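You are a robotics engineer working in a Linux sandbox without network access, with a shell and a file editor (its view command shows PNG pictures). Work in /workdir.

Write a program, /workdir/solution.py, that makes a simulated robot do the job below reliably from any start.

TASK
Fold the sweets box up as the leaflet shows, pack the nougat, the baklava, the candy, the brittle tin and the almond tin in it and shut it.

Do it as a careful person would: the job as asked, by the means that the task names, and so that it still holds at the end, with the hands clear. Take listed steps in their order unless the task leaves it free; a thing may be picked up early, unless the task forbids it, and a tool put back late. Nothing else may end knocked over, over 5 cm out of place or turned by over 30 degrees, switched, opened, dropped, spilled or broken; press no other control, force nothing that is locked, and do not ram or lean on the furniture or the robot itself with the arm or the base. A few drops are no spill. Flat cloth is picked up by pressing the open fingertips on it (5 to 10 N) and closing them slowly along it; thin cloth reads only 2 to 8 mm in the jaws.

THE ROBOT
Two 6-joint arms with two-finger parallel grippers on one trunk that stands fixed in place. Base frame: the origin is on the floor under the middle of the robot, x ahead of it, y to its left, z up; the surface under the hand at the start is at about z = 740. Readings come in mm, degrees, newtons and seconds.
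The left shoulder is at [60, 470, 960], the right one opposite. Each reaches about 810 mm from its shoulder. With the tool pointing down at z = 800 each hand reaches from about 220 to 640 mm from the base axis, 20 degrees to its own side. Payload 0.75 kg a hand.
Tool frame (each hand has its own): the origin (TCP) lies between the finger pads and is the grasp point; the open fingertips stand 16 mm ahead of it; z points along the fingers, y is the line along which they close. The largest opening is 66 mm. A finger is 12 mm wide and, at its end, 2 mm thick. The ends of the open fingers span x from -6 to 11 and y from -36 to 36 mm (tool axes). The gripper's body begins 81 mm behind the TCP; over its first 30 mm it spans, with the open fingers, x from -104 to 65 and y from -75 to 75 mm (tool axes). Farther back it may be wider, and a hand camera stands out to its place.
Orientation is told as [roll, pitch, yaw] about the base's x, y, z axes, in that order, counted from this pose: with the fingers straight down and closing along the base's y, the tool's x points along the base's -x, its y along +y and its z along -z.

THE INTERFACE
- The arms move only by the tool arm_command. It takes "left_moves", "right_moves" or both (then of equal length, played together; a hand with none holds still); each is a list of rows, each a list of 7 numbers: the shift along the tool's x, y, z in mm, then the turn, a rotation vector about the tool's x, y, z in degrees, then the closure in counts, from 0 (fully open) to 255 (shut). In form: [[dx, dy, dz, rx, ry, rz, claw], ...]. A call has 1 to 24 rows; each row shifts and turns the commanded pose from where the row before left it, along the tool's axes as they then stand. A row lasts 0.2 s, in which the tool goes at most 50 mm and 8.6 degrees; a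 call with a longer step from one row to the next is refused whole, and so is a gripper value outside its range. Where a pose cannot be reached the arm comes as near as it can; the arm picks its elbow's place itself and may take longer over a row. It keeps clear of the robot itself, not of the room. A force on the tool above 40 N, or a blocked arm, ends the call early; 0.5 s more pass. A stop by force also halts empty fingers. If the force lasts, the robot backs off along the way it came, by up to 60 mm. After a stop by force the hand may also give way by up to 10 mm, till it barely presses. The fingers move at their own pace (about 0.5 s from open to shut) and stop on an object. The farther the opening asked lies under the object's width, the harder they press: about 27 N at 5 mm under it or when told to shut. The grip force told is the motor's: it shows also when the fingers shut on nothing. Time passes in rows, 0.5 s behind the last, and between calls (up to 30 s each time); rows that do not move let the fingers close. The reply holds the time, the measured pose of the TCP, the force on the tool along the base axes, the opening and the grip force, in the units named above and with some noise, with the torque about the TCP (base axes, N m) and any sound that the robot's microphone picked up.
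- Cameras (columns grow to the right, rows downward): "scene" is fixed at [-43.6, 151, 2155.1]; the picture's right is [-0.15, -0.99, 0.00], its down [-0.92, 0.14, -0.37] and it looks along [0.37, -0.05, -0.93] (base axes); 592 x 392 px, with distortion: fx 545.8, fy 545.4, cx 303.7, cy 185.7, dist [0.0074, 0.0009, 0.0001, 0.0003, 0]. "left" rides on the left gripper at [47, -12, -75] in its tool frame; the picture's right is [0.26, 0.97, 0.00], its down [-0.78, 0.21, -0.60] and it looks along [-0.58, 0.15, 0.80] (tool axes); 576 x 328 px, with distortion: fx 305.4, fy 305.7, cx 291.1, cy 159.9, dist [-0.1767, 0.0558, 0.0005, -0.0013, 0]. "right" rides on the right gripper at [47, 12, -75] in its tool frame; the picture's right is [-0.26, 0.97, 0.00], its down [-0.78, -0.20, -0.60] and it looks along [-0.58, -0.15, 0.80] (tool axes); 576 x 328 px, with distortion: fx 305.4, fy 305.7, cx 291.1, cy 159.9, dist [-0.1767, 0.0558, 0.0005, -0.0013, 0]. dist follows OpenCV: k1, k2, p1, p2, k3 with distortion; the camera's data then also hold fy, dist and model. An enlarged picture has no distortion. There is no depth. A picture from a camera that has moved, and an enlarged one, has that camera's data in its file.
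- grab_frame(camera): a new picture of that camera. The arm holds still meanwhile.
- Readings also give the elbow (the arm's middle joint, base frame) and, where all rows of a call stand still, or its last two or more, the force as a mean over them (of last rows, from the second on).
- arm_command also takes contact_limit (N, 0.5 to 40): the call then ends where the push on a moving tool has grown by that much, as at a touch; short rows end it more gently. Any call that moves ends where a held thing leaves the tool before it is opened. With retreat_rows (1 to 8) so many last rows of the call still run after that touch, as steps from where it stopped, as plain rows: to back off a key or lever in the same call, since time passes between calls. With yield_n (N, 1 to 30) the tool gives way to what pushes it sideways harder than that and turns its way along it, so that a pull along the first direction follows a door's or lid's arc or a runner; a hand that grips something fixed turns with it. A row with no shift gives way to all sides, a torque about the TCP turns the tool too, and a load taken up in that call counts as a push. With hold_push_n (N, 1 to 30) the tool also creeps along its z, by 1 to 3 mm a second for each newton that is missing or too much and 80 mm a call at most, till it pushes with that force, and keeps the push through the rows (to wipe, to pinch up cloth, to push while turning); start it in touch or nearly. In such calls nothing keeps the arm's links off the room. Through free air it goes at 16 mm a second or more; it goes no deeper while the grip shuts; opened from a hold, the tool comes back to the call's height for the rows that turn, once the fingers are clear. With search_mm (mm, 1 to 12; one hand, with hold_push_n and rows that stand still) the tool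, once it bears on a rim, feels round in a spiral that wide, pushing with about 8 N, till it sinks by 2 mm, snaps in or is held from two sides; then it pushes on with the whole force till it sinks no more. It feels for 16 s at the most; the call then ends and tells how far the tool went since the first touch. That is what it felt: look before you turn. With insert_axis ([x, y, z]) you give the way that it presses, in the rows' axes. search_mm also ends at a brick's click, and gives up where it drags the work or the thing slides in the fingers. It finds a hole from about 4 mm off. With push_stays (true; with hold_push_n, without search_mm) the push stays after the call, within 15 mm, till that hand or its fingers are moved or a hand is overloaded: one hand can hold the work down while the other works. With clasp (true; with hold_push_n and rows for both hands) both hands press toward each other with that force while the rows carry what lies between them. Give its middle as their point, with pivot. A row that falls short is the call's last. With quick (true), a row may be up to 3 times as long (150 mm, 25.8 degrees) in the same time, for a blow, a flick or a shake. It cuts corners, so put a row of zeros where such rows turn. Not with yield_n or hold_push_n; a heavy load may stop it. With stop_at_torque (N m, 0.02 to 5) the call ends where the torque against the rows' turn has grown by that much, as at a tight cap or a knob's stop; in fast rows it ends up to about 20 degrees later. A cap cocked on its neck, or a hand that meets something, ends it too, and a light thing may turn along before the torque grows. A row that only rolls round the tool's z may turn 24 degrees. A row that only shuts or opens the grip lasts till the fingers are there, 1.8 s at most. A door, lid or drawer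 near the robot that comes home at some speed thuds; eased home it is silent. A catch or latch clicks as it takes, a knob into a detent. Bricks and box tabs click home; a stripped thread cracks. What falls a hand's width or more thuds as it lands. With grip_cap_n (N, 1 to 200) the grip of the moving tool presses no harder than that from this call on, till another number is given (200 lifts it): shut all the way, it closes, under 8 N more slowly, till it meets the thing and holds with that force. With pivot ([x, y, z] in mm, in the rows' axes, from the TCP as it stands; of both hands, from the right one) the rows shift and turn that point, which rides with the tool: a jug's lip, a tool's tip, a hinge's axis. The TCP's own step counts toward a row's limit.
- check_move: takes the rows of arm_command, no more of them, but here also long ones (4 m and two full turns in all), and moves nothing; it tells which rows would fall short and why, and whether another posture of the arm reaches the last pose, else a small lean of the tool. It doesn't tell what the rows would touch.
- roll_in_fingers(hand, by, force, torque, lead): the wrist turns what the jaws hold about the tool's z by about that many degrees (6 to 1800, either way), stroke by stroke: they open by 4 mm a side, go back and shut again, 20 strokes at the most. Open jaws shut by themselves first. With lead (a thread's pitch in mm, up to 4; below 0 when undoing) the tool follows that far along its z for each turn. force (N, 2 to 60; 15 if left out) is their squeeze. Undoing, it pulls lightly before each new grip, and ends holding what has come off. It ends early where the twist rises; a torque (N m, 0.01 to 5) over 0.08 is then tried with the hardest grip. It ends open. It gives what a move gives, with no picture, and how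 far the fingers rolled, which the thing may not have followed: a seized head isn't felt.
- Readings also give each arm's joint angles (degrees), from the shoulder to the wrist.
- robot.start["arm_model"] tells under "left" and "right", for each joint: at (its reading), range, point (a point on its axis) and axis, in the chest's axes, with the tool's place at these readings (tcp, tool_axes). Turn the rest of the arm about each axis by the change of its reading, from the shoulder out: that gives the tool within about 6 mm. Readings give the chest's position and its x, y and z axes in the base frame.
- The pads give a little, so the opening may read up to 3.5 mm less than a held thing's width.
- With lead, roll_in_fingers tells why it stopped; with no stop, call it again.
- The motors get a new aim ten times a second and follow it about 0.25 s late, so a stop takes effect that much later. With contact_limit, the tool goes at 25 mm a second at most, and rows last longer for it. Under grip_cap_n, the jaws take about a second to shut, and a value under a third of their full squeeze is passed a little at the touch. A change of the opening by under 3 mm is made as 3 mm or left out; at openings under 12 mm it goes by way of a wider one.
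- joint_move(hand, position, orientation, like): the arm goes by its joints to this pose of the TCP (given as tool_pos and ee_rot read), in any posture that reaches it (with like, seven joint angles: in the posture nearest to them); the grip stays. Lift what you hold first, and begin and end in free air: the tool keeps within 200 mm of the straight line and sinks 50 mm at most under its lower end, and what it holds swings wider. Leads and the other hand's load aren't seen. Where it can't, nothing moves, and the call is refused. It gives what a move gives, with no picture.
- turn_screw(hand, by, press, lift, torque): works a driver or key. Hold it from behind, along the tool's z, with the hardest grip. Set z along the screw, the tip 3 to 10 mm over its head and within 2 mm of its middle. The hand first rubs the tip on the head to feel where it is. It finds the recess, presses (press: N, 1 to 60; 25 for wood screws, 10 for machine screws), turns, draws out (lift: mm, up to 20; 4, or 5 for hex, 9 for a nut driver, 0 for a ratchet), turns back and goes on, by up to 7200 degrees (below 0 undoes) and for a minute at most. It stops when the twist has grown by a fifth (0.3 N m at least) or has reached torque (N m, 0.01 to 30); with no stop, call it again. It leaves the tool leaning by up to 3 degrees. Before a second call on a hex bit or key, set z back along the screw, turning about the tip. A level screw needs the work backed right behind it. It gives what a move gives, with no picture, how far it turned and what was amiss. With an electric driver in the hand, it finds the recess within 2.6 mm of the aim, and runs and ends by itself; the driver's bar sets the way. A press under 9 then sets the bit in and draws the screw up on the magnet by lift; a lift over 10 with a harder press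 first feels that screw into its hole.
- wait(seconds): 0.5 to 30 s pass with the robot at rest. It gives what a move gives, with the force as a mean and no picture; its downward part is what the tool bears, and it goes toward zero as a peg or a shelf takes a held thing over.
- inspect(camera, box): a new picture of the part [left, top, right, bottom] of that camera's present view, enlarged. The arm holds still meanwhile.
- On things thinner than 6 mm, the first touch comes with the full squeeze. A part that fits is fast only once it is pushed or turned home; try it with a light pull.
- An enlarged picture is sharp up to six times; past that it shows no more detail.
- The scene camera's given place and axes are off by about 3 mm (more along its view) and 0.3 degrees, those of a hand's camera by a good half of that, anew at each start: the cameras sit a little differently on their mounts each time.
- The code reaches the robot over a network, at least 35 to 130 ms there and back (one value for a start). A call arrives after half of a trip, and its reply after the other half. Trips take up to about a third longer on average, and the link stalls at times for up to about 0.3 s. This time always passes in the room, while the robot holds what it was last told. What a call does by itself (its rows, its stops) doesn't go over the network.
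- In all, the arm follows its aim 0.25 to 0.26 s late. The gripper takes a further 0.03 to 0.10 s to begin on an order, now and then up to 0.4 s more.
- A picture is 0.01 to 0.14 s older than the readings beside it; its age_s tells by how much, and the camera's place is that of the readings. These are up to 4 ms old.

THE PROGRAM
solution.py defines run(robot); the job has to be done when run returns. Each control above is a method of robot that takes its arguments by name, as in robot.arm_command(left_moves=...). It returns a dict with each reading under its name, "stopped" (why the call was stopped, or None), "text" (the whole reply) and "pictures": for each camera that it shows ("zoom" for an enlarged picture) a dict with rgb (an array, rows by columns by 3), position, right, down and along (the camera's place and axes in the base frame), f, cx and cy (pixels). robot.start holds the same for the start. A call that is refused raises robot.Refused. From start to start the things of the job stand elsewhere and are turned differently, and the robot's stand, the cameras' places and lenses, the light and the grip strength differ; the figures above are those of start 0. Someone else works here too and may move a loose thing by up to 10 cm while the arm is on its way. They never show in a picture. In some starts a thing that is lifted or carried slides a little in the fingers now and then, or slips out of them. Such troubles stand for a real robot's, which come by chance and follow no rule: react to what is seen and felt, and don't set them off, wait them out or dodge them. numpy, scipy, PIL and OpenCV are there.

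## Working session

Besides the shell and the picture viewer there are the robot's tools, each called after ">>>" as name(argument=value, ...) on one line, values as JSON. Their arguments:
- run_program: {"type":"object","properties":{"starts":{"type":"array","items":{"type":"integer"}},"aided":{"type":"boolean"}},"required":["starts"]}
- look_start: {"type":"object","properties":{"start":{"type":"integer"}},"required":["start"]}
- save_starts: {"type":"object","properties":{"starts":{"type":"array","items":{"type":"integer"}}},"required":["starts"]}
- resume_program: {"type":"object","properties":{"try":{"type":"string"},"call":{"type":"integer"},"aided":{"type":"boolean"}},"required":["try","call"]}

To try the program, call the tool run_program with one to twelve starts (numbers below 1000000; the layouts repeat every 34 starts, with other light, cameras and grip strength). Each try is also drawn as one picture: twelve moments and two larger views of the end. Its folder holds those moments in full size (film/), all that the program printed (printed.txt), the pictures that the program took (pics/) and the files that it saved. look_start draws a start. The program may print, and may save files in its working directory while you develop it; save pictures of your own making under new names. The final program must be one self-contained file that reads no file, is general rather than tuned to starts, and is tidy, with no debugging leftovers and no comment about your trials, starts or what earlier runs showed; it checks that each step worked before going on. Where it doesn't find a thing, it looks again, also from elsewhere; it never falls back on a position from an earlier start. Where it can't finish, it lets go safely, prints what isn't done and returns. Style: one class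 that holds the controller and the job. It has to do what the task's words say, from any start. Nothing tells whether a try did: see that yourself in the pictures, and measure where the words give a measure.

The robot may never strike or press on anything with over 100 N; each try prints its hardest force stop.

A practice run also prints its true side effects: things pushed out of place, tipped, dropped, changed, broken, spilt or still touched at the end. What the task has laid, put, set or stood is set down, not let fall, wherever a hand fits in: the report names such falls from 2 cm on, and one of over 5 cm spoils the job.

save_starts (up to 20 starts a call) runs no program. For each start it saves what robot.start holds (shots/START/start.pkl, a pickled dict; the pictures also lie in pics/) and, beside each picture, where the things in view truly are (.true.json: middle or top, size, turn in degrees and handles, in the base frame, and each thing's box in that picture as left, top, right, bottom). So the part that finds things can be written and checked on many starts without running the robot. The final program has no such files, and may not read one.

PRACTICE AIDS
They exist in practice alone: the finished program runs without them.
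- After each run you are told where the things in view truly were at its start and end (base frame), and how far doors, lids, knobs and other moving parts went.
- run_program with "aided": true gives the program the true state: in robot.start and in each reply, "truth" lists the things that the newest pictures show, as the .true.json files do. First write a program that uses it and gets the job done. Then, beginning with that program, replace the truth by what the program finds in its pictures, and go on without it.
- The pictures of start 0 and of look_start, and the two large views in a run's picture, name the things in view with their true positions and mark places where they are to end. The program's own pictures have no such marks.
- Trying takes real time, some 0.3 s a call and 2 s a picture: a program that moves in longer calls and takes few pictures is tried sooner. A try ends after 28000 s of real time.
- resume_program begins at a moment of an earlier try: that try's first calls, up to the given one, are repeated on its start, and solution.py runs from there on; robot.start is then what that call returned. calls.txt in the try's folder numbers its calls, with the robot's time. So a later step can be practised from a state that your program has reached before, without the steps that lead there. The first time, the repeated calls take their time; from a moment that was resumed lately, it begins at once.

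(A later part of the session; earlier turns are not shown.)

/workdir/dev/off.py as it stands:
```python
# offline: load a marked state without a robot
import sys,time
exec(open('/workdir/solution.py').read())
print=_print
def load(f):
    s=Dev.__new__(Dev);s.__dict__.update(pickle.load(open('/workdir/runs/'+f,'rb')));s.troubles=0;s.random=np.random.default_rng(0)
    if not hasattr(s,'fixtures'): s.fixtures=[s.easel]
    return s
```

```bash
cd /workdir; wc -l dev/job.py; sed -n 1,400p dev/job.py
```

```text
573 dev/job.py

    # ------------------------------------------------------------------ planning

    def whim(self, tries=0):
        """A random share of a choice's worth, so that what has failed is tried in another way."""
        return self.random.normal(0, min(3, self.troubles + tries))

    def standing(self, folds, skip=()):
        """The panels that are off the table, as blocks (map from the base frame, low corner, high corner)."""
        found = []
        for name, F in panel_frames(folds).items():
            outline = np.array(PANELS[name][3], float)
            if name not in skip and carry(F, np.c_[outline, 0 * outline[:, 0]])[:, 2].max() > 4:
                found.append((inverse(self.box() @ F), np.r_[outline.min(0), 0], np.r_[outline.max(0), CARD]))
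        return found

    def lying(self, skip=None):
        """The sweets as blocks."""
        return [(inverse(on_table(place)), size * (-0.5, -0.5, 0), size * (0.5, 0.5, 1) + CARD * UP)
                for name, place in self.sweets.items() if name != skip for size in [np.array(SWEETS[name].size)]]

    def room(self, balls, blocks, touching=()):
        """Least gap from a hand to table, trunk, easel and blocks; the fingers may touch the last named."""
        centre, radius, depth = balls[:, :3], balls[:, 3], balls[:, 4]
        weight = np.maximum(1, 70 / (depth + 20))
        gaps = [(centre[:, 2] - radius - TABLE - CARD)[depth > 40], trunk_gap(balls) + 10]
        for group, part in (([*blocks, *self.fixtures], depth > 0), (touching, depth > 70)):
            for F, low, high in group:
                p = carry(F, centre)
                gaps.append(((np.linalg.norm(p - np.clip(p, low, high), axis=1) - radius) * weight)[part])
        return min(gap.min() for gap in gaps)

    def slack(self, hand, poses, forces=(0, 0, 0)):
        """How far the joints keep from their limits, and the arm from the trunk, while the fingertips push."""
        q = np.array([self.solve(hand, M) for M in poses])
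        if abs(np.diff(q, axis=0, prepend=q[:1])).max() > 100 or (q > JOINT_HIGH).any() or (q < JOINT_LOW).any():
            return -1.0
        if np.any(forces):
            forces = np.broadcast_to(forces, (len(q), 3))
            q = np.r_[q, q + [joint_loads(hand, *pair)[1] / SERVO for pair in zip(q, forces)]]
        low, high = (q - JOINT_LOW) * (1, 1, 1, 1, 0.4, 0.5), (JOINT_HIGH - q) * (1, 1, 1, 1, 1, 0.5)
        tips = [arm_chain(hand, a)[0] @ frame(p=TIP) for a in q]
        near = [hand_balls(hand, M, OPEN) for M in tips if M[0, 3] < 380]
        return min(low.min(), high.min(), *(trunk_gap(balls)[0] / 2 for balls in near))

    @staticmethod
    def tips_at(point, R):
        """Pose with orientation R whose fingertips' lower edge is at a point."""
        return frame(R, point) @ frame(p=(4.5 * np.sign(R[2, 0]) * (abs(R[2, 0]) > 0.1), 0, 0))

    def tips_on(self, spot, R):
        return self.tips_at(carry(self.box(), spot), R)

    def holds(self, hand, spots, scenes, force, rolls=(0, 180)):
        """Ways to press the fingertips on one of the spots, as (room, worth, pose, opening, balls), best first."""
        found = []
        for (spot, worth), heading, tilt, roll in product(spots, range(-110, 31, 20), (0, 15, 25, 35, 45), rolls):
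            M = self.tips_on(spot, lean(heading * SIDE[hand], tilt, roll))
            slack = self.slack(hand, [M], force)
            if slack > 2 and self.margin(hand, self.back_off(M, 65)) > 2:
                for opening in (OPEN, 40) if spot[2] == CARD else (0,):
                    balls = hand_balls(hand, M, opening)
                    room = min(self.room(balls[balls[:, 4] > 15], scene) for scene in scenes)
                    balls = np.r_[balls, hand_balls(hand, self.back_off(M, 65), opening)[2 * len(FINGER):]]
                    found.append((min(slack * 2, room, 18), worth - tilt / 15 + opening / 15, M, opening, balls))
        return sorted(found, key=lambda o: -o[0] - o[1])

    @staticmethod
    def pair(works, holds):
        """The way to work and the way to hold that suit each other best, as (merit, room, work, hold)."""
        best = (-np.inf, -np.inf, None, None)
        for work, hold in product(works, holds):
            if min(work[0], hold[0]) + work[1] + hold[1] > best[0]:
                room = min(work[0], hold[0], room_between(work[-1], hold[-1]) - 10)
                best = max(best, (room + work[1] + hold[1], room, work, hold), key=lambda b: b[0])
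        return best

    def approach(self, hand, step):
        """Where a hand comes down for a step, as far off the panel as the trunk allows, and what slack it lacks."""
        for clear in np.linspace(step.clear, min(step.clear, 7), 3):
            wide = frame(p=-clear * unit(step.force * (1, 1, 0))) @ step.pose
            lack = max(0, 5 - self.slack(hand, [wide, self.back_off(wide, 25)]))
            if not lack:
                break
        return wide, lack

    def plan(self, courses, marks, spots, moving, hidden=()):
        """Choose among (hand, worth, course) and among the spots where the other hand may hold the card."""
        family = set(moving) | {n for n in PANELS if PANELS[n][0] in moving}
        others, choices = self.standing(self.folds, family | set(hidden)) + self.lying(), []
        own = [self.standing({**self.folds, **courses[0][2](u).folds}, set(PANELS) - family) for u in marks]
        for hand in sorted({c[0] for c in courses}):
            works = []
            for _, worth, course in (c for c in courses if c[0] == hand):
                steps = [course(u) for u in marks]
                slack = self.slack(hand, [s.pose for s in steps], [1.5 * s.force for s in steps])
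                wide, lack = self.approach(hand, steps[0])
                worth, above = worth - 2 * lack, self.back_off(wide, 120)
                if slack > 2 and self.margin(hand, above) > 2:
                    balls = [hand_balls(hand, step.pose, step.opening) for step in steps]
                    room = min(self.room(b, others, o) for b, o in zip(balls, own))
                    balls.append(hand_balls(hand, above, steps[0].opening)[2 * len(FINGER):])
                    works.append((min(2 * slack, room, 18), worth + self.whim(), hand, course, np.vstack(balls)))
            holds = self.holds(OTHER[hand], spots, [others + o for o in own], -21 * UP)
            choices.append(self.pair(sorted(works, key=lambda o: -o[0] - o[1]), holds))
        _, room, work, hold = max(choices, key=lambda c: c[0])
        if room < -2:
            raise Failed(f"there is no room for both hands at the {title(moving[0])}")
        print('plan', title(moving[0]), round(room, 1), np.round(work[:2], 1), work[2], work[3](marks[0]).pose[:3, 2], np.round(hold[:2], 1), carry(inverse(self.box()), hold[2][:3, 3]), hold[2][:3, 2], hold[3])  #dev
        return work[2], work[3], hold[2], hold[3]

    # ------------------------------------------------------------------ working on the card

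    def press_down(self, hand, M, opening, force):
        """Put the fingertips on the card and keep them pressed."""
        self.travel(hand, self.back_off(M, 65), opening)
        self.move(hand, frame(p=6 * UP) @ M, step=12)
        self.bear_down(hand, M, opening, force)

    def bear_down(self, hand, M, opening, force):
        """From just above M, feel for the card and press on it with a force."""
        push = np.r_[force, 0][:4]
        self.settle(hand)
        self.follow(**{hand: self.line(hand, [M], step=3) + [(M, opening, (0, 0, -6, push[3]))]})
        self.goal[hand] = M = self.pose(hand)
        self.follow(**{hand: [(M, opening, push * (k, k, k, 1)) for k in (0.6, 0.85, 1)]})
        self.say('press', hand)
        short = -push[2] - self.reply[hand + "_contact_force"][2]
        if abs(short) > 3:
            self.follow(**{hand: [(M, opening, push - (0, 0, np.clip(0.8 * short, -6, 3), 0))]})

    def let_up(self, hand):
        M = self.goal[hand]
        path = [(M, self.opening(hand), self.push[hand] * k) for k in (0.6, 0.3, 0)]
        self.follow(**{hand: path + self.line(hand, [frame(p=8 * UP) @ M, self.back_off(M, 70)], step=15)})

    def play(self, hand, steps, gain=1.0, grip=None):
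        path = [(s.pose, s.opening, (*(gain * s.force), s.finger * s.opening / 2)) for s in steps]
        self.follow(grip, **{hand: path})

    def engage(self, hand, step, hold, spread, opening=0):
        """Hold the card down with the other hand and bring the working one to its first step."""
        push, wide = unit(step.force * (1, 1, 0)), self.approach(hand, step)[0]
        self.travel(hand, self.back_off(wide, 120), max(opening, step.opening))
        self.press_down(OTHER[hand], hold, spread, -2 * push - 21 * UP)
        self.move(hand, self.back_off(wide, 55 if opening else 25), step=20)
        self.settle(hand, 2)
        self.move(hand, wide, step=8)
        self.settle(hand, 1.5)
        self.move(hand, step.pose, step=4, opening=step.opening)

    def steer(self, hand, course, start, goal, stride=12, short=1, stop=np.inf):
        """Push along a course, by as much force as it takes to keep up; tells how far it got, and the gain."""
        marks = np.arange(start, goal + 20.0)
        track = np.array([carry(s.pose, (0, s.finger * s.opening / 2, 0)) for s in map(course, marks)])
        at, gain, finger = start, 1.0, course(start).finger
        for _ in range(40):
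            aim = min(goal + 1, at + stride)
            self.play(hand, [course((at + aim) / 2), course(aim)], gain)
            miss = np.linalg.norm(track - carry(self.pose(hand), (0, finger * self.width(hand) / 2, 0)), axis=1)
            at = marks[miss.argmin()]
            gain = max(0.4, gain + 0.04 * (aim - at))
            self.say(f'aim {aim:.0f} got {at:.0f} off {miss.min():.1f} gain {gain:.2f}', hand)
            if at >= goal - short or gain > (1.5 if at > stop else 2.6) or miss.min() > 9:
                break
        self.rep(f'got {at:.0f} off {miss.min():.1f} gain {gain:.2f}', hand)
        return at, gain

    def ease(self, hand, course, at, gain):
        """Let a bent panel spring back gently, and take both hands off."""
        rest = 0.65 * (at - 17)
        self.folds.update(course(rest + 5).folds)
        self.follow(**{hand: [(s.pose, s.opening, (*(max(0, 0.7 * gain * (u - rest) / (at - rest)) * s.force), 0))
                              for u in np.linspace(at, rest - 6, 10) for s in [course(u)]]})
        self.say('eased', hand)
        self.move(hand, opening=min(OPEN, self.opening(hand) + 12))
        self.move(hand, self.goal[hand] @ frame(p=(0, 0, -45)), self.back_off(self.goal[hand], 85), step=15)
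        self.let_up(OTHER[hand])

    def tow(self, hand, places):
        """Poses of a hand whose fingertips stay on one spot of the card while it passes through the places."""
        things = self.lying() + self.standing(self.folds)

        def track(option, chosen=places):
            return [self.tips_at(carry(on_table(p), (*option[:2], CARD)), lean(*option[2:])) for p in chosen]

        def merit(option):
            poses = track(option, places[[0, -1]])
            slack = self.slack(hand, poses, -11 * UP)
            room = self.room(hand_balls(hand, poses[0], 40), things) if slack > 0 else -99
            return min(2 * slack, room, 14) - option[3] / 2 - abs(option[0]) / 30 + abs(option[1] - 75) / 30

        front = (-85, -55) if self.folds["front ear", 1] < 20 else (-25, -10)
        spots = front if hand == self.front_hand() else (205, 235)
        return track(max(product((-50, -20, 0, 20, 50), spots, SIDE[hand] * np.arange(-120, 1, 30), (0, 5, 15, 30),
                                 (0, 180)), key=merit))

    def drag(self, goal):
        """Slide the box to a place, with fingertips pressed on its floor and, while that lies flat, on its lid."""
        places = np.linspace(self.place, goal, int(max(abs(goal - self.place) * (1, 1, 2.5)) / 5) + 2)
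        hands = HANDS if self.folds["back"] + self.folds["lid"] < 10 else [self.front_hand()]
        tracks = {hand: self.tow(hand, places) for hand in hands}
        print('tow', *[(carry(inverse(self.box()), t[0][:3, 3]), t[0][:3, 2]) for t in tracks.values()])  #dev
        for hand in hands:
            self.travel(hand, self.back_off(tracks[hand][0], 65), 40)
        self.follow(**{h: self.line(h, [frame(p=10 * UP) @ tracks[h][0]], step=12) for h in hands})
        self.follow(**{h: self.line(h, tracks[h][:1], step=4) + [(tracks[h][0], 40, -10 * UP)] * 2 for h in hands})
        pull = {h: 4 * unit(tracks[h][-1][:3, 3] - tracks[h][0][:3, 3]) - 10 * UP for h in hands}
        self.follow(**{h: [(M, 40, pull[h]) for M in tracks[h][1:]] for h in hands})
        for h in hands: self.rep('dragged', h)  #dev
        self.place = np.array(goal, float)
        self.follow(**{h: [(self.pose(h), 40, -k * UP) for k in (8, 4)]
                       + [(frame(p=z * UP) @ self.pose(h), 40, (0, 0, 0)) for z in (5, 20, 45, 70)] for h in hands})

    def crease(self, name, along):
        """Frame of a crease on the table: x runs out over the flat panel, y along the crease."""
        _, point, axis, _ = PANELS[name]
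        axis = np.r_[axis, 0.0]
        return self.box() @ frame(np.c_[np.cross(UP, axis), -axis, UP], np.r_[point, 0] + along * abs(axis))

    @staticmethod
    def pinch_pose(C, tilt, finger, x, z, angle, width):
        """Pose with the inner fingertip at x, z by a crease, rolled inward by angle."""
        R = turn(1, -angle) @ turn(0, tilt) @ axes(-UP, (finger, 0, 0))
        return C @ frame(R, (x, 0, z + 4.5 * abs(sin(tilt)))) @ frame(p=(0, finger * width / 2, 0))

    def pinch(self, name, height, middle, trim, roll=42, press=21, inset=4):
        """Start a fold: one fingertip pins the crease, the other takes the edge, and the hand rolls inward."""
        width = height * cos(self.folds[name]) + inset
        level, wide = trim - np.degrees(np.arctan2(2.6, width)), width + 5
        blocks = self.standing(self.folds, [name] + [n for n in PANELS if PANELS[n][0] == name]) + self.lying()
        other = {h: self.balls(OTHER[h]) for h in HANDS}

        def merit(option):
            hand, along, tilt, finger = option
            poses = [self.pinch_pose(self.crease(name, middle + along), tilt, finger, -inset, z, a, width)
                     for z, a in ((60, 0), (CARD, 0), (CARD, roll / 2), (CARD, roll))]
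            slack = self.slack(hand, poses, -press * UP)
            balls = [hand_balls(hand, M, wide) for M in poses] if slack > 0 else []
            room = min([min(self.room(b, blocks), room_between(b, other[hand])) for b in balls] or [-99])
            return min(2 * slack, room, 16) - abs(tilt) / 4 - abs(along) / 15 + slack / 20

        best = max(product(HANDS, (-25, 0, 25), range(-30, 31, 10), (1, -1)), key=lambda o: merit(o) + self.whim())
        if merit(best) < -8:
            raise Failed(f"there is no room to pinch the {title(name)}")
        print('pinch', title(name), best, round(merit(best), 1))  #dev
        hand, along, tilt, finger = best
        C = self.crease(name, middle + along)
        pose = partial(self.pinch_pose, C, tilt, finger)
        self.travel(hand, pose(-inset, 25, level, wide), wide)
        self.move(hand, pose(-inset, 9, level, wide), step=8)
        self.bear_down(hand, pose(-inset, CARD, level, wide), wide, (0, 0, -press, -0.4 * finger * width))
        x, _, z = carry(inverse(C) @ self.pose(hand), (0, -finger * wide / 2, 0)) - 4.5 * abs(sin(tilt)) * UP
        self.rep(f'down x {x:.1f}', hand)
        force = self.push[hand][2] * UP - 5 * C[:3, 0]
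        self.move(hand, pose(x, z, level, width), force=(*force, -finger * width / 2), opening=height - 12, grip=16,
                  rest=4)
        width = self.width(hand)
        x = carry(inverse(C) @ self.pose(hand), (0, -finger * width / 2, 0))[0]
        self.rep(f'shut x {x:.1f} z {z:.1f} p {-force[2]:.0f} g {self.reply[hand+"_finger_force"]}', hand)
        if width < height * cos(self.folds[name]) - 4:
            raise Failed(f"the fingers slid on the {title(name)}")
        self.goal[hand] = pose(x, z, level, width)
        force += UP * np.clip(np.linalg.norm(self.reply[hand + "_contact_force"]) - 26, 0, 5)
        self.move(hand, pose(x, z, level + roll, width), force=(*force, -finger * width / 2), step=6, rest=1)
        self.rep(f'roll {np.degrees(np.arccos(-self.pose(hand)[2,2])):.1f}', hand)
        if self.width(hand) > height - 9:
            self.call("wait", seconds=7)
            self.folds[name] = 25.0
        x = carry(inverse(C) @ self.pose(hand), (0, -finger * self.width(hand) / 2, 0))[0]
        self.move(hand, force=(0, 0, -press / 3, -finger * width / 2), rest=1)
        self.move(hand, pose(x, z, level + roll - 7, OPEN), force=(0, 0, -press / 3, -finger * OPEN / 2),
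                  opening=OPEN, rest=1)
        self.lift_off(hand, C, [pose(x - 2, z + up, level + roll / 3, OPEN) for up in (6, 60)])

    def lift_off(self, hand, C, poses):
        """Lift a hand from the crease C; if the blank sticks to a fingertip, put it back and hold it down."""
        other, down = OTHER[hand], frame(p=2 * UP) @ self.goal[hand]
        self.move(hand, *poses, grip=200)
        if self.lies_flat(other):
            return
        self.move(hand, poses[0], down, step=10)
        spots = [(carry(inverse(self.box()) @ C, (-d, a, CARD)).round(3), -d / 12)
                 for d in (60, 90, 120) for a in (-60, -30, 0, 30, 60)]
        holds = self.holds(other, spots, [self.standing(self.folds) + self.lying()], -21 * UP)
        balls = np.vstack([hand_balls(hand, M, OPEN) for M in (down, *poses)])
        _, room, _, hold = self.pair([(18, 0, balls)], holds)
        print('unstick', round(room, 1), hold and carry(inverse(self.box()), hold[2][:3, 3]))  #dev
        if room > -2:
            self.press_down(other, *hold[2:4], -21 * UP)
        self.move(hand, *poses, step=6)
        if room > -2:
            self.let_up(other)

    @staticmethod
    def bend_step(name, height, C, out, tilt, finger, angle):
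        """One finger's inner face behind a panel that stands at angle."""
        along, normal = np.array([cos(angle), 0, sin(angle)]), np.array([sin(angle), 0, -cos(angle)])
        out = np.interp(angle, (40, 100), (out, min(out, 5)))
        up = along if angle > 84 - out else np.array([sin(out + 6), 0, cos(out + 6)])
        tip = height * along + CARD / 2 * (normal + UP) - BITE * up
        tip[2] = max(tip[2], 4 + 4.5 * abs(sin(tilt)))
        opening = np.interp(angle, (30, 90), (36, 22))
        R = turn(1, out) @ turn(0, tilt) @ axes(-UP, (finger, 0, 0))
        lever = np.interp(angle, (75, 90), (height, height - BITE))
        rise = np.interp(angle, (15, 60, 90, 160), (35, 5, 0, -70))
        force = C[:3, :3] @ np.array([-cos(rise), 0, sin(rise)]) * 4.4 * height / lever / sin(angle + rise)
        return Step(C @ frame(R, tip) @ frame(p=(0, -finger * opening / 2, 0)), opening, force, finger, {name: angle})

    def bend(self, name, height, middle, goal):
        """Fold a half raised panel over to goal while the other hand holds the card down."""
        start = self.folds[name]
        courses = [(hand, out / 4 - abs(tilt) / 10,
                    partial(self.bend_step, name, height, self.crease(name, middle + along), out, tilt, finger))
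                   for hand, along, out, tilt, finger in product(
                       HANDS, (-15, 15), (5, 12, 20, 28), (-40, -30, -15, 0, 15, 30, 40), (1, -1))]
        C = inverse(self.box()) @ self.crease(name, middle)
        spots = [(carry(C, (-d, a, CARD)).round(3), -d / 12 - abs(a) / 25) for d in (85, 110) for a in (-45, 0, 45)]
        hand, course, *hold = self.plan(courses, np.linspace(start, goal, 5), spots, [name])
        self.engage(hand, course(start), *hold)
        at, gain = self.steer(hand, course, start, goal, stop=124 if name[0] == "side" else np.inf)
        self.call("wait", seconds=10)
        self.rep("dwelt", hand)
        self.ease(hand, course, at, gain)

    def ear_step(self, name, tilted, finger, angle):
        """One finger's inner face low behind an ear that has turned by angle."""
        end = np.sign(PANELS[name][1][1])
        F = self.box() @ panel_frames({**self.folds, name: angle})[name]
        inward = unit(F[:3, 2] * (1, 1, 0))
        facing = turn(2, name[1] * end * np.interp(angle, (0, 150), (8, -12))) @ inward
        R = axes(tilted[:, 2], -finger * facing)
        tip = carry(F, (94.5 * name[1], np.interp(angle, (60, 140), (128, 133)) * end, -0.5))
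        tip[2] = TABLE + np.interp(angle, (20, 60), (17, 11))
        opening = np.interp(angle, (120, 150), (10, 8)) + 38 * max(0, tilted[:, 2] @ inward)
        return Step(frame(R, tip) @ frame(p=(0, -finger * opening / 2, 0)), opening, 1.5 * inward, finger,
                    {name: angle}, 3)

    def tuck(self, name, goal):
        """Turn an ear inward."""
        start, inward = self.folds[name], -name[1] * self.box()[:3, 0]
        away = -np.sign(PANELS[name][1][1])
        aslant = unit(inward + away * self.box()[:3, 1])
        courses = [(hand, -tilt / 4 + 40 * min(0, R[:, 2] @ inward, R[:, 2] @ aslant),
                    partial(self.ear_step, name, R, finger))
                   for hand in HANDS for heading, tilt in [(0, 0), *product((-60, -90, -120), (8, 16, 24))]
                   for R in [lean(heading * SIDE[hand], tilt)] for finger in (1, -1)]
        spots = [((0, d, CARD), -d / 12) for d in (10, 30)] if away > 0 else [(RIM, 0)]
        hand, course, *hold = self.plan(courses, np.linspace(start, goal, 5), spots, [name])
        self.engage(hand, course(start), *hold, opening=26)
        at, gain = self.steer(hand, course, start, goal, 18)
        self.call("wait", seconds=10)
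        self.rep("dwelt", hand)
        self.ease(hand, course, at, gain)

    def roll_step(self, start, along, tilt, finger, angle):
        """The fingers behind the front wall, its rim and the inner wall, which have turned by angle in all."""
        usual = [[np.interp(u, ROLL.sum(1), column) for column in ROLL.T] for u in (sum(start), angle)]
        folds = usual[1] + np.subtract(start, usual[0]) * np.clip(1 - (angle - sum(start)) / 40, 0, 1)
        folds = dict(zip(("front", "rim", "inner"), folds))
        C = self.crease("front", along)
        F = inverse(C) @ self.box() @ panel_frames(folds)["inner"]
        tip = carry(F, (along, -141 - np.interp(angle, (120, 180, 270), (37, 35, 33)),
                        np.interp(angle, (90, 180, 220), (-3, -1, 0))))
        out = np.interp(angle, (20, 60, 180, 270), (32, 38, 38, 0))
        if angle < 60:
            under = carry(F, (along, -190, 0)) - BITE * np.array([sin(out - 20), 0, cos(out - 20)]) + (3, 0, 0)
            tip += min(1, (60 - angle) / 20) * (under - tip)
            tip[2] = max(tip[2], 4)
        gap = np.interp(angle, (205, 245), (9, CARD / 2))
        rise = np.interp(angle, (15, 60, 105, 140, 180, 225, 270), (45, 25, 0, -45, -85, -75, -40))
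        size = np.interp(angle, (15, 110, 140, 180, 225, 270), (2.5, 2.5, 4.5, 7, 6, 4))
        curled = start[1] + start[2] > CURLED
        if curled:
            share = np.clip((angle - sum(start) - 40) / 20, 0, 1)
            out, gap = out + 0.45 * (90 - folds["front"]), CARD / 2
            rise, size = share * rise, 3 + share * (size - 3)
        outside = tip @ (sin(folds["front"]), 0, -cos(folds["front"]))
        opening = min(OPEN, (gap - outside) / sin(folds["front"] + out))
        if angle < 160 and not curled:
            opening = np.interp(angle, (70, 140, 160), (0, 50, opening))
        R = turn(1, out) @ turn(0, tilt) @ axes(-UP, (-finger, 0, 0))
        force = C[:3, :3] @ np.array([-cos(rise), 0, sin(rise)]) * size
        return Step(C @ frame(R, tip) @ frame(p=(0, -finger * opening / 2, 0)), opening, force, finger, folds)

    def pressers(self, hand, balls, across=-79.5):
        """The best way for a hand to press on the rim beside the other one, as (room, pose)."""
        far = np.sign(cos(self.place[2]))
        spots = [((x * far, across, 57), -abs(x + 55) / 15) for x in (-65, -50)]
        holds = self.holds(hand, spots, [self.lying()], -28 * UP, (90, 270))
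        holds = [(room, worth + 8 * abs(M[:3, 0] @ self.box()[:3, 1]), M, b) for room, worth, M, _, b in holds]
        _, room, _, hold = self.pair([(18, 0, balls)], sorted(holds, key=lambda o: -o[0] - o[1]))
        return room, hold and hold[2]

    def roll_over(self):
        """Raise the front wall, roll the inner wall over the ears and press its tabs into their slots."""
        preset = [self.folds[name] for name in ("front", "rim", "inner")]
        start, along = sum(preset), 25 * np.sign(cos(self.place[2]))
        hand, other = self.front_hand(), OTHER[self.front_hand()]
        courses = []
```

```bash
cd /workdir; sed -n 400,573p dev/job.py
```

```text
        courses = []
        for tilt, finger in product((-20, -10, 0, 10, 20), (1, -1)):
            course = partial(self.roll_step, preset, along, tilt, finger)
            room = self.pressers(other, hand_balls(hand, course(270).pose, 10))[0]
            courses.append((hand, min(room, 12) - abs(tilt) / 3, course))
        spots = [((0, d, CARD), -d / 12) for d in (20, 40)]
        marks = [u for u in (start, 60, 105, 150, 190, 230, 270) if u >= start]
        hand, course, *hold = self.plan(courses, marks, spots, ["front", "rim"], FRONT_EARS)
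        self.engage(hand, course(start), *hold)
        if preset[1] + preset[2] <= CURLED:
            at, gain = self.steer(hand, course, start, 182, short=6)
            if at < 170:
                self.ease(hand, course, at, gain)
                return
            start = 180
        for part in np.array_split(np.linspace(start, 270, int(55 - start / 5))[1:], 3):
            self.play(hand, [course(u) for u in part])
            self.rep(f'v {part[-1]}', hand)
        self.folds.update(front=90.0, rim=58.0, inner=120.0)
        self.let_up(other)
        self.latch(hand, course(270).pose)

    def squeeze_wall(self, hand, M):
        """Close the fingers on the doubled wall, ease the grip so that the tabs can sink, and feel where it stands."""
        for grip in (12, 12, 14, 14, 16, 16, 16, 16):
            self.move(hand, M, opening=0, grip=grip, rest=4)
            self.say(f'squeeze {grip}', hand)
            if self.width(hand) < 9.5:
                break
        self.move(hand, M, grip=5, rest=4)
        outer_face = carry(inverse(self.box()), self.pose(hand)[:3, 3])[1] - self.width(hand) / 2
        self.place[:2] += self.box()[:2, 1] * (outer_face + 85.1)
        self.rep(f'squeezed {self.place}', hand)

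    def press_rim(self, hand, M, across, force):
        """Press on the rim beside the hand that holds it at M; tells to which side the fingertips slid off, if any."""
        other = OTHER[hand]
        room, P = self.pressers(other, self.balls(hand), across)
        print('presser', round(room, 1), P[:3, 2])  #dev
        if room < -2:
            raise Failed("there is no room to press on the rim")
        self.press_down(other, P, 0, -13 * UP)
        for push in (19, 24, force, force, force + 2):
            _, y, z = carry(inverse(self.box()), self.pose(other)[:3, 3])
            if z < 50 or self.heard.count("click") > 1:
                break
            ramp = np.linspace(self.push[other], (0, 0, -push, 0), 5)[1:]
            self.follow(**{other: [(self.goal[other], 0, part) for part in ramp]})
            self.follow(3, **{hand: [(M, 0, (0, 0, 0))] * 6})
            self.rep(f'press {push} {self.heard} w {self.width(hand)}', other)
        self.call("wait", seconds=3)
        return np.sign(y - across) * (z < 50)

    def latch(self, hand, M):
        """With the doubled wall between one hand's fingers, press on its rim with the other till the tabs click."""
        other, self.heard, across = OTHER[hand], "", -79.5
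        for force in (30, 32, 33, 34, 34):
            self.squeeze_wall(hand, M)
            try:
                across -= 1.5 * self.press_rim(hand, M, across, force)
            except Failed as trouble:
                print("Trouble:", trouble)
                across -= 1
            if self.pose(other)[2, 3] < TABLE + 70:
                self.let_up(other)
            if self.heard.count("click") > 1:
                break
        self.folds.update(LOCKED if "click" in self.heard else {"front": 52.0, "rim": 40.0, "inner": 73.0})
        self.move(hand, opening=28, grip=200, rest=2)
        self.move(hand, M @ frame(p=(0, 0, -60)), step=15)

    def front_hand(self):
        return "right" if cos(self.place[2]) > 0 else "left"

    def lift_step(self, name, along, out, finger, angle):
        """The fingers on a wing of the lid, which has risen by angle."""
        folds = {"back": angle, "lid": 0}
        F = self.box() @ panel_frames({**self.folds, **folds})[name]
        R = self.box()[:3, :3] @ turn(0, 0.7 * angle - out) @ axes(-UP, (finger, 0, 0))
        return Step(frame(R, carry(F, (103 * name[1], along, CARD / 2))), 26, F[:3, 1] * angle / 35, 0, folds)

    def lift_lid(self, goal=70):
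        """Take the lid by a wing and raise it, so that a hand can get behind it."""
        start = self.folds["back"]
        courses = [(hand, -abs(out - 30) / 10, partial(self.lift_step, ("wing", s), along, out, finger))
                   for hand, s, along, out, finger in product(HANDS, (1, -1), (195, 215), (20, 30, 40), (1, -1))]
        spots = [((x, y, CARD), y / 10) for x in (-30, 0, 30) for y in (-20, 10)]
        hand, course, *hold = self.plan(courses, np.linspace(start, goal, 4), spots, ["back", "lid"])
        self.travel(hand, course(start).pose @ frame(p=(0, 0, -70)), 26)
        self.press_down(OTHER[hand], *hold, -21 * UP)
        self.move(hand, course(start).pose, step=12)
        self.move(hand, opening=0, grip=12, rest=5)
        self.play(hand, [course(u)._replace(opening=0) for u in np.linspace(start, goal, 17)[1:]])
        self.rep('up', hand)
        self.call("wait", seconds=8)
        self.play(hand, [course(u)._replace(opening=0) for u in np.linspace(goal, 0.45 * goal, 9)], 0)
        self.folds.update(back=0.4 * goal, lid=0.0)
        self.move(hand, opening=26, grip=200, rest=1)
        self.move(hand, self.goal[hand] @ frame(p=(0, 0, -50)), step=15)
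        self.let_up(OTHER[hand])

    def lid_step(self, R, rest, reach, angle):
        """The shut fingertips on the outside of the lid, which points angle from flat."""
        back = np.interp(angle, (sum(rest), max(112, sum(rest) + 35)), (rest[0], 90))
        folds = {"back": back, "lid": angle - back}
        F = self.box() @ panel_frames(folds)["lid"]
        along, inward = F[:3, 1], F[:3, 2]
        clear = np.degrees(np.arctan2(R[:, 2] @ inward, -R[:, 2] @ along))
        short, depth = max(0, 12 - clear), np.interp(clear, (15, 50), (BITE + 5, 158 - reach))
        tip = carry(F, (0, 292.5 - depth * cos(short), -depth * sin(short))) - inward * 4 * abs(R[:, 0] @ inward)
        return Step(frame(R, tip), 0, inward * 170 / (175 - depth), 0, folds)

    def behind_lid(self, goal, reach, hold=None):
        """Hold the box by its rim and bring the other hand behind the lid; tells that hand and its course."""
        rest, hand = (self.folds["back"], self.folds["lid"]), OTHER[self.front_hand()]
        courses = [(hand, -abs(tilt - 45) / 5 - aside / 10,
                    partial(self.lid_step, lean(self.place[2] - 90 + aside * SIDE[hand], tilt, roll), rest, reach))
                   for tilt, aside, roll in product((30, 38, 45, 52), (0, 15, 30), (0, 90, 180, 270))]
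        _, course, pose, _ = self.plan(courses, np.linspace(sum(rest), goal, 5), [(RIM, 0)], ["back", "lid"])
        first = course(sum(rest))
        wide = frame(p=-12 * unit(first.force)) @ first.pose
        self.travel(hand, wide @ frame(p=(0, 0, -45)), 0)
        self.press_down(OTHER[hand], pose if hold is None else hold, 0, -18 * UP)
        self.move(hand, wide, step=10)
        return hand, course

    def raise_back(self):
        """Stand the back wall up and let its crease set."""
        start = self.folds["back"] + self.folds["lid"]
        hand, course = self.behind_lid(118, 70)
        self.play(hand, [course(u) for u in np.linspace(start, 118, 24)])
        self.rep('up', hand)
        self.call("wait", seconds=10)
        self.play(hand, [course(u) for u in np.linspace(118, 52, 14)], 0)
        self.folds.update(back=44.0, lid=12.0)
        self.move(hand, self.goal[hand] @ frame(p=(0, 0, -50)), step=15)
        self.let_up(OTHER[hand])

    def horn_pose(self, tilt, depth):
        """The shut fingers leaning out over the rim by tilt, with their tips depth past its inner corner."""
        R = lean(self.place[2] + 90, tilt, 180)
        return frame(R, carry(self.box(), (0, -75.5, 54))) @ frame(p=(4.5 + 0.3 * max(depth, 0), 0, depth))

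    def shut(self):
        """Push the lid down, with the other hand's fingers as a shoehorn for the flap."""
        start, front = self.folds["back"] + self.folds["lid"], self.front_hand()
        hand, course = self.behind_lid(150, 95, self.tips_on(RIM, lean(self.place[2] + 90, 45, 180)))
        self.play(hand, [course(u) for u in np.linspace(start, 144, 23)])
        self.rep('ajar', hand)
        M = self.goal[front]
        self.follow(**{front: [(M, 0, self.push[front] * k) for k in (0.6, 0.3, 0)]
                       + self.line(front, [self.horn_pose(44, 0) @ frame(p=(3, 0, 0)), self.horn_pose(42, 6)], step=4)})
        self.rep('horn', front)
        stages = np.array([(144, 42, 6, 1, 0), (148, 38, 7, 1, 1), (152, 27, 7, 2, 3), (158, 24, 7, 3, 4),
                           (163, 28, 7, 3.5, 4), (167, 35, 6, 3.5, 4), (171, 42, 5, 3.5, 4)])
        for a, b in zip(stages, stages[1:]):
            marks = np.linspace(a, b, 5)[1:]
            self.follow(**{front: [(self.horn_pose(*m[1:3]), 0, m[4] * self.box()[:3, 1] - 2 * UP) for m in marks],
                           hand: [(course(m[0]).pose, 0, m[3] * course(m[0]).force) for m in marks]})
            self.say(f'horn {b}', front)
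            self.rep(f'horn {b[0]}', hand)
        self.move(front, self.goal[front] @ frame(p=(0, 0, -12)), self.back_off(self.goal[front], 70), step=6)
        self.rep('off', hand)
        self.play(hand, [course(u) for u in np.linspace(172, 180, 6)], 3)
        self.play(hand, [course(180)] * 3, 5)
        self.rep('down', hand)
        if self.pose(hand)[2, 3] > course(177).pose[2, 3]:
            self.play(hand, [course(u) for u in np.linspace(168, 80, 22)], 0)
            self.folds.update(back=55.0, lid=45.0)
            self.move(hand, self.goal[hand] @ frame(p=(0, 0, -50)), step=15)
        else:
            self.call("wait", seconds=10)
            self.folds.update(back=89.0, lid=93.0, flap=87.0)
            self.let_up(hand)
```

```bash
cd /workdir; cat dev/main.py dev/dbg.py; cat dev/t9.py; cat dev/ed.py
```

```text
    # ------------------------------------------------------------------ the job

    def attempt(self, action, *arguments, moved=()):
        """Try an action, come clear whatever happens, and look at the box; tells whether the action ran through."""
        try:
            action(*arguments)
            self.troubles = 0
        except (Failed, self.robot.Refused) as trouble:
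            print("Trouble:", trouble)
            self.troubles += 1
            self.withdraw()
        self.observe(moved)
        return not self.troubles

    def station(self, middle):
        """The place, square between the arms, that has the box's y = middle in front of the trunk."""
        lid = np.sign(cos(self.place[2]))
        x = max(402 if middle else 385, self.near_edge + 92)
        return np.array([x, -middle * lid, self.place[2] - wrap(self.place[2] - 90 + 90 * lid)])

    def make_room(self, clear=68, within=(6, 14, 4)):
        """Move the sweets out of the way and slide the blank square between the arms."""
        for _ in range(12):
            station = self.station(75)
            zone = self.zone(np.linspace(self.place, station, 5))
            near = [n for n, p in self.sweets.items() if cv2.pointPolygonTest(zone, tuple(p[:2]), True) > -clear]
            if near:
                self.attempt(self.set_aside, near[0], zone)
            elif (abs(self.place - station) > within).any():
                self.attempt(self.drag, station)
            else:
                return
        raise Failed("the blank could not be slid into place")

    def work_on(self, name, action, *arguments):
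        """Try an action on a panel, after putting the box back in its place if it has strayed."""
        self.make_room(40, (10, 25, 6))
        self.attempt(action, *arguments, moved=[name])

    def centre_box(self):
        for _ in range(3):
            if (abs(self.place - self.station(0)) > (14, 18, 180)).any():
                self.attempt(self.drag, np.r_[self.station(0)[:2], self.place[2]])

    def start_fold(self, name, height, middle, enough):
        for trim in (0, 0, 1, -1, 2, -2, 0, 1):
            if self.folds[name] < enough:
                self.work_on(name, self.pinch, name, height, middle, trim)
        if self.folds[name] < enough:
            raise Failed(f"the {title(name)} did not come off the table")

    def fold(self, name, goal, enough, action, start=lambda: None):
        """Bend a panel to goal, and farther each time, till it stays at enough."""
        for _ in range(6):
            if self.folds[name] >= enough:
                return
            start()
            self.work_on(name, action, goal)
            if self.folds[name] > enough - 20:
                goal = min(152, goal + (enough + 4 - self.folds[name]) / 0.62)
        if self.folds[name] < enough - 6:
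            raise Failed(f"the {title(name)} does not stay up")

    def fold_up(self, name, height, middle, goal, enough):
        self.fold(name, goal, enough, partial(self.bend, name, height, middle),
                  partial(self.start_fold, name, height, middle, 16))
        self.mark(title(name).replace(' ', '_'))

    def fold_sides(self):
        for side in (1, -1):
            self.fold_up(("side", side), 50, 0, 140, 80)

    def fold_front(self):
        self.start_fold("inner", 49, 0, 12)
        for side in (1, -1):
            self.fold(("front ear", side), 136, 76, partial(self.tuck, ("front ear", side)))
        self.mark('ears')
        for _ in range(4):
            if self.folds["front"] < 10:
                self.start_fold("inner", 49, 0, 10)
            if not self.locked():
                self.work_on("front", self.roll_over)
        if not self.locked():
            raise Failed("the front wall did not lock")

    def fold_back(self):
        for side in (1, -1):
            self.fold(("back ear", side), 140, 76, partial(self.tuck, ("back ear", side)))
        self.mark('bears')
        for side in (1, -1):
            self.fold_up(("wing", side), 42, 228, 141, 86)
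        self.fold_up("flap", 42, 0, 128, 70)
        for _ in range(5):
            if self.folds["back"] > 36:
                self.mark('back')
                return
            self.work_on("back", self.raise_back if self.folds["back"] > 18 else self.lift_lid)
        if self.folds["back"] < 18:
            raise Failed("the back wall did not come up")

    def slot(self, name):
        """A sweet's place in the box: in one of two rows, the one on its own hand's side."""
        across, left = SWEETS[name].slot
        at = carry(self.box(), (across, 2.5 + left * np.sign(cos(self.place[2])), 0))
        return np.r_[at[:2], self.place[2] + 90]

    def packed(self, name):
        """Whether a sweet lies in its place in the box."""
        miss = self.sweets[name] - self.slot(name)
        return np.linalg.norm(miss[:2]) < 7 and (SWEETS[name].round or abs(wrap(2 * miss[2])) < 24)

    def stow(self, name):
        """Put a sweet in its place, by way of a handier spot if need be, and look at it there."""
        self.examine(name)
        if self.packed(name):
            return
        if self.transfer_plan(name, self.slot(name), (0,))[0] > 2 or self.in_box(self.sweets[name]):
            self.transfer(name, self.slot(name), (0,))
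        else:
            self.set_aside(name, self.zone([self.place]))
        self.examine(name)

    def put_in(self, name):
        for _ in range(6):
            self.centre_box()
            if self.attempt(self.stow, name) and self.packed(name):
                return
        raise Failed(f"the {name} is not in its place")

    def pack(self):
        """Pack the sweets in their order, then go over them once more."""
        for name in [*SWEETS] * 2:
            self.put_in(name)
        self.mark('packed')

    def close(self):
        for _ in range(4):
            self.attempt(self.shut, moved=["back"])
            if self.folds["back"] + self.folds["lid"] > 172:
                return
        raise Failed("the lid does not stay shut")

    def work(self):
        """Do the steps in their order; where one cannot be done, let go and tell what is left."""
        steps = [("finding the blank", self.calibrate), ("laying it square", self.make_room),
                 ("the side walls", self.fold_sides), ("the front wall", self.fold_front),
                 ("the back wall and the lid", self.fold_back), ("packing", self.pack), ("shutting", self.close)]
        for i, (_, step) in enumerate(steps):
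            if i < FIRST: continue  #dev
            try:
                step()
                self.mark(f'step{i + 1}')
            except Exception as trouble:
                import traceback; print(traceback.format_exc()[-900:])  #dev
                print(f"Stopped, because {trouble}. Not done: {', '.join(what for what, _ in steps[i:])}.")
                with suppress(Failed, self.robot.Refused):
                    self.withdraw()
                    self.come_clear()
                return
        print("The box is folded, packed and shut.")


import pickle,os,time
np.set_printoptions(precision=1,suppress=True,linewidth=220)
SHORT={'left side':('side',-1),'right side':('side',1),'left front ear':('front ear',-1),'right front ear':('front ear',1),'left back ear':('back ear',-1),'right back ear':('back ear',1),'left lid wing':('wing',-1),'right lid wing':('wing',1),'front wall':'front','wall top':'rim','inner wall':'inner','back wall':'back','lid':'lid','lid flap':'flap'}
_print=print;T0=time.time()
def print(*a):
    with open('o.txt','a') as f: _print(*a,file=f)
class Dev(BoxFolder):
    def __init__(s,robot,state=None):
        s.log=[];s.tr={};s.ncall=0
        if state:
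            s.__dict__.update(pickle.load(open('/workdir/runs/'+state,'rb')));s.robot=robot;s.log=[];s.views=[];s.fresh={};s.troubles=0;s.random=np.random.default_rng(0)
            if not hasattr(s,'fixtures'): s.fixtures=[];s.find_easel()
            if 'left_tool_pos' in robot.start: s.reply=robot.start
        else: BoxFolder.__init__(s,robot)
        s.note(robot.start)
    def note(s,r):
        s.now={t['name']:t for t in r.get('truth') or []};s.tr.update(s.now);s.piv={**getattr(s,'piv',{}),**s.now};s.fresh={**getattr(s,'fresh',{}),**s.angles()}
    def call(s,control,**k):
        r=BoxFolder.call(s,control,**k);s.ncall+=1;s.note(r)
        s.log.append((control,k,{a:b for a,b in r.items() if a!='pictures'},{h:s.goal[h].copy() for h in HANDS},s.place.copy(),dict(s.folds)))
        return r
    def mark(s,name):
        pickle.dump({k:v for k,v in s.__dict__.items() if k not in('robot','log','reply','views')}|{'reply':{a:b for a,b in s.reply.items() if a!='pictures'}},open(name+'.pkl','wb'));print('MARK',name,'call',s.ncall,'t',s.reply['clock'],'real',int(time.time()-T0))
    def angles(s):
        return {SHORT[n[11:]]:t['now'] for n,t in s.now.items() if 'now' in t}
    def rep(s,tag,h=None):
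        b=s.tr.get('sweets box',{});o=''
        if h: o=f"tip {carry(inverse(s.box()),s.pose(h)[:3,3])} e {s.box()[:3,:3].T@(s.pose(h)[:3,3]-s.goal[h][:3,3])} F {s.box()[:3,:3].T@s.reply[h+'_contact_force']} w {s.reply[h+'_gripper_width']}"
        nm=lambda k:k if isinstance(k,str) else k[0].replace('front ','f').replace('back ','b')+'+-'[k[1]<0]
        snd=[l for l in s.reply['text'].split('\n') if 'sound' in l or 'hear' in l or 'click' in l]
        print(s.ncall,tag,o,'|',*[int(v) for v in b.get('centre',[])],b.get('yaw'),b.get('tilt') or '',' '.join(f'{nm(k)}={v:.1f}' for k,v in s.angles().items() if abs(v)>.6),*snd)
    def say(s,*a):
        global print
        p=print
        def print(*a):
            with open('v.txt','a') as f: _print(*a,file=f)
        s.rep(*a);print=p
    def finish(s):
        pickle.dump(s.log,open('log.pkl','wb'));s.mark('end')
    def zoom(s,cam,p,half):
        return s.close_up(cam,carry(s.box(),p)+half*np.r_[np.eye(3),-np.eye(3)])
    def keep(s,kind,**k):
        k['views']=[{a:b for a,b in v.items() if a not in('red','blue','tone','card','clear','hsv')} for v in k['views']]
        for v in k['views']: v['rgb']=cv2.imencode('.png',v['rgb'])[1]
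        with open('seen.pkl','ab') as f: pickle.dump(dict(k,kind=kind,call=s.ncall,errors=s.errors,mount=s.mount,white=dict(s.white),near=s.near_edge),f)
    def observe(s,moved=()):
        before=s.place.copy(),dict(s.folds);s.fresh={};s.piv={};t=time.time()
        try: BoxFolder.observe(s,moved)
        finally:
            mine=s.place.copy(),dict(s.folds)
            if s.fresh: s.folds={**s.folds,**s.fresh};truth_place(s)
            true=s.place.copy(),dict(s.folds);s.place,s.folds=mine
            nm=lambda k:k if isinstance(k,str) else k[0].replace('front ','f').replace('back ','b')+'+-'[k[1]<0]
            print(s.ncall,'SEE',s.place,'err',s.place-true[0],' '.join(f"{nm(k)}={v:.0f}"+(f"({true[1][k]:.0f})" if k in s.fresh else '') for k,v in s.folds.items() if abs(v-before[1][k])>3 or k in moved or abs(v-true[1][k])>3))
            s.keep('box',views=s.views,before=before,moved=moved,place=true[0],folds=true[1],known=list(s.fresh),sweets=dict(s.sweets),mine=mine,true={n:s.piv[n] for n in SWEETS if n in s.piv})
    def seen_sweet(s,view,name,place,miss,height=0):
        t=s.now.get(name);print(s.ncall,'SWEET',name,height or '',place,round(miss,1),'true',t and t['centre']+[t['yaw'],t['tilt']])
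        s.keep('sweet',views=[view],name=name,height=height,sweets=dict(s.sweets),place=s.place.copy(),folds=dict(s.folds),true={n:s.now[n] for n in SWEETS if n in s.now})
def run(robot):
    s=Dev(robot,STATE)
    try: exp(s)
    except Exception:
        import traceback;print(traceback.format_exc()[-900:])
    finally: s.finish()
PIV={'front':(0,-84),'rim':(0,-134),'inner':(0,-140.8),'back':(0,84),'lid':(0,134.2),'flap':(0,292.2)}
for _s in(1,-1): PIV.update({('side',_s):(84*_s,0),('front ear',_s):(109.7*_s,-80.8),('back ear',_s):(109.7*_s,80.8),('wing',_s):(79.6*_s,213.4)})
def truth_place(s):
    s.now=s.piv;F=panel_frames(s.folds);A=[(0,0)];P=[s.now['sweets box']['centre'][:2]] if 'sweets box' in s.now else []
    if not P: A=[]
    known=s.angles()
    for n,t in s.now.items():
        if 'pivot' in t:
            k=SHORT[n[11:]];p=PANELS[k][0];ok=True
            while p!='floor': ok&=p in known;p=PANELS[p][0]
            if ok: A.append(carry(F[PANELS[k][0]],(*PIV[k],1.5))[:2]);P.append(t['pivot'][:2])
    A=np.array(A,float);P=np.array(P,float)
    if len(A)<3: print('few truth');return
    a,p=A-A.mean(0),P-P.mean(0);yaw=np.degrees(np.arctan2((a[:,0]*p[:,1]-a[:,1]*p[:,0]).sum(),(a*p).sum()))
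    s.place=np.r_[(P-A@turn(2,yaw)[:2,:2].T).mean(0),s.place[2]+wrap(yaw-s.place[2])]

def replay(s,run,upto):
    L=pickle.load(open(f'/workdir/runs/{run}/log.pkl','rb'));end=pickle.load(open(f'/workdir/runs/{run}/end.pkl','rb'))['ncall'];off=end-len(L)
    for c,k,r,goal,place,folds in L[s.ncall-off:upto-off]:
        s.reply=r
        for h in HANDS:
            for row in k.get(h+'_moves',[]): s.command[h]=s.command[h]@frame(spin(row[3:6]),row[:3]);s.claw[h]=row[6]
            if c=='joint_move' and k['hand']==h: s.command[h]=frame(Rotation.from_euler('xyz',k['orientation'],degrees=True).as_matrix()@DOWN,k['position'])
            if 'now the measured one' in r['text']: s.command[h]=s.aim_for(h,s.motors(h),np.zeros(6),(0,0,0))
    s.goal,s.place,s.folds=L[upto-off][3:6];s.ncall=upto;s.reply=s.robot.start
exec(open('/workdir/dev/off.py').read())
import glob
f=lambda v:' '.join('%.1f'%x for x in v)
for run in sorted(glob.glob('/workdir/runs/06[01]_*')+glob.glob('/workdir/runs/059_*')):
    L=pickle.load(open(f'{run}/log.pkl','rb'));s=load(run[14:]+'/end.pkl');heard=''
    for i,(c,k,r,goal,place,folds) in enumerate(L):
        if c=='wait' and k['seconds']==3:
            s.reply=r;s.place=place;h=OTHER[s.front_hand()];M=inverse(s.box())@s.pose(h);T={t['name']:t for t in r.get('truth') or []}
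            low=carry(M,(-4.5*np.sign(M[2,0]),0,0));n=L[i+1][2]
            print(run[14:],i+1,'tip',f(M[:3,3]),'x',f(M[:3,0]),'z',f(M[:3,2]),'F %.0f'%r[h+'_contact_force'][2],'rim',T.get('sweets box wall top',{}).get('now'),'lift',' '.join('%.0f'%v for v in s.box()[:3,:3].T@n[h+'_contact_force']),[j-i for j in range(i-9,i+2) if L[j][2].get('heard')])
import re
def sub(f,a,b,n=1):
    s=open(f).read(); assert s.count(a)>=1,(f,a); open(f,'w').write(s.replace(a,b,n))
def between(f,a,b,new):
    s=open(f).read(); i=s.index(a); j=s.index(b,i); open(f,'w').write(s[:i]+new+s[j:])
```

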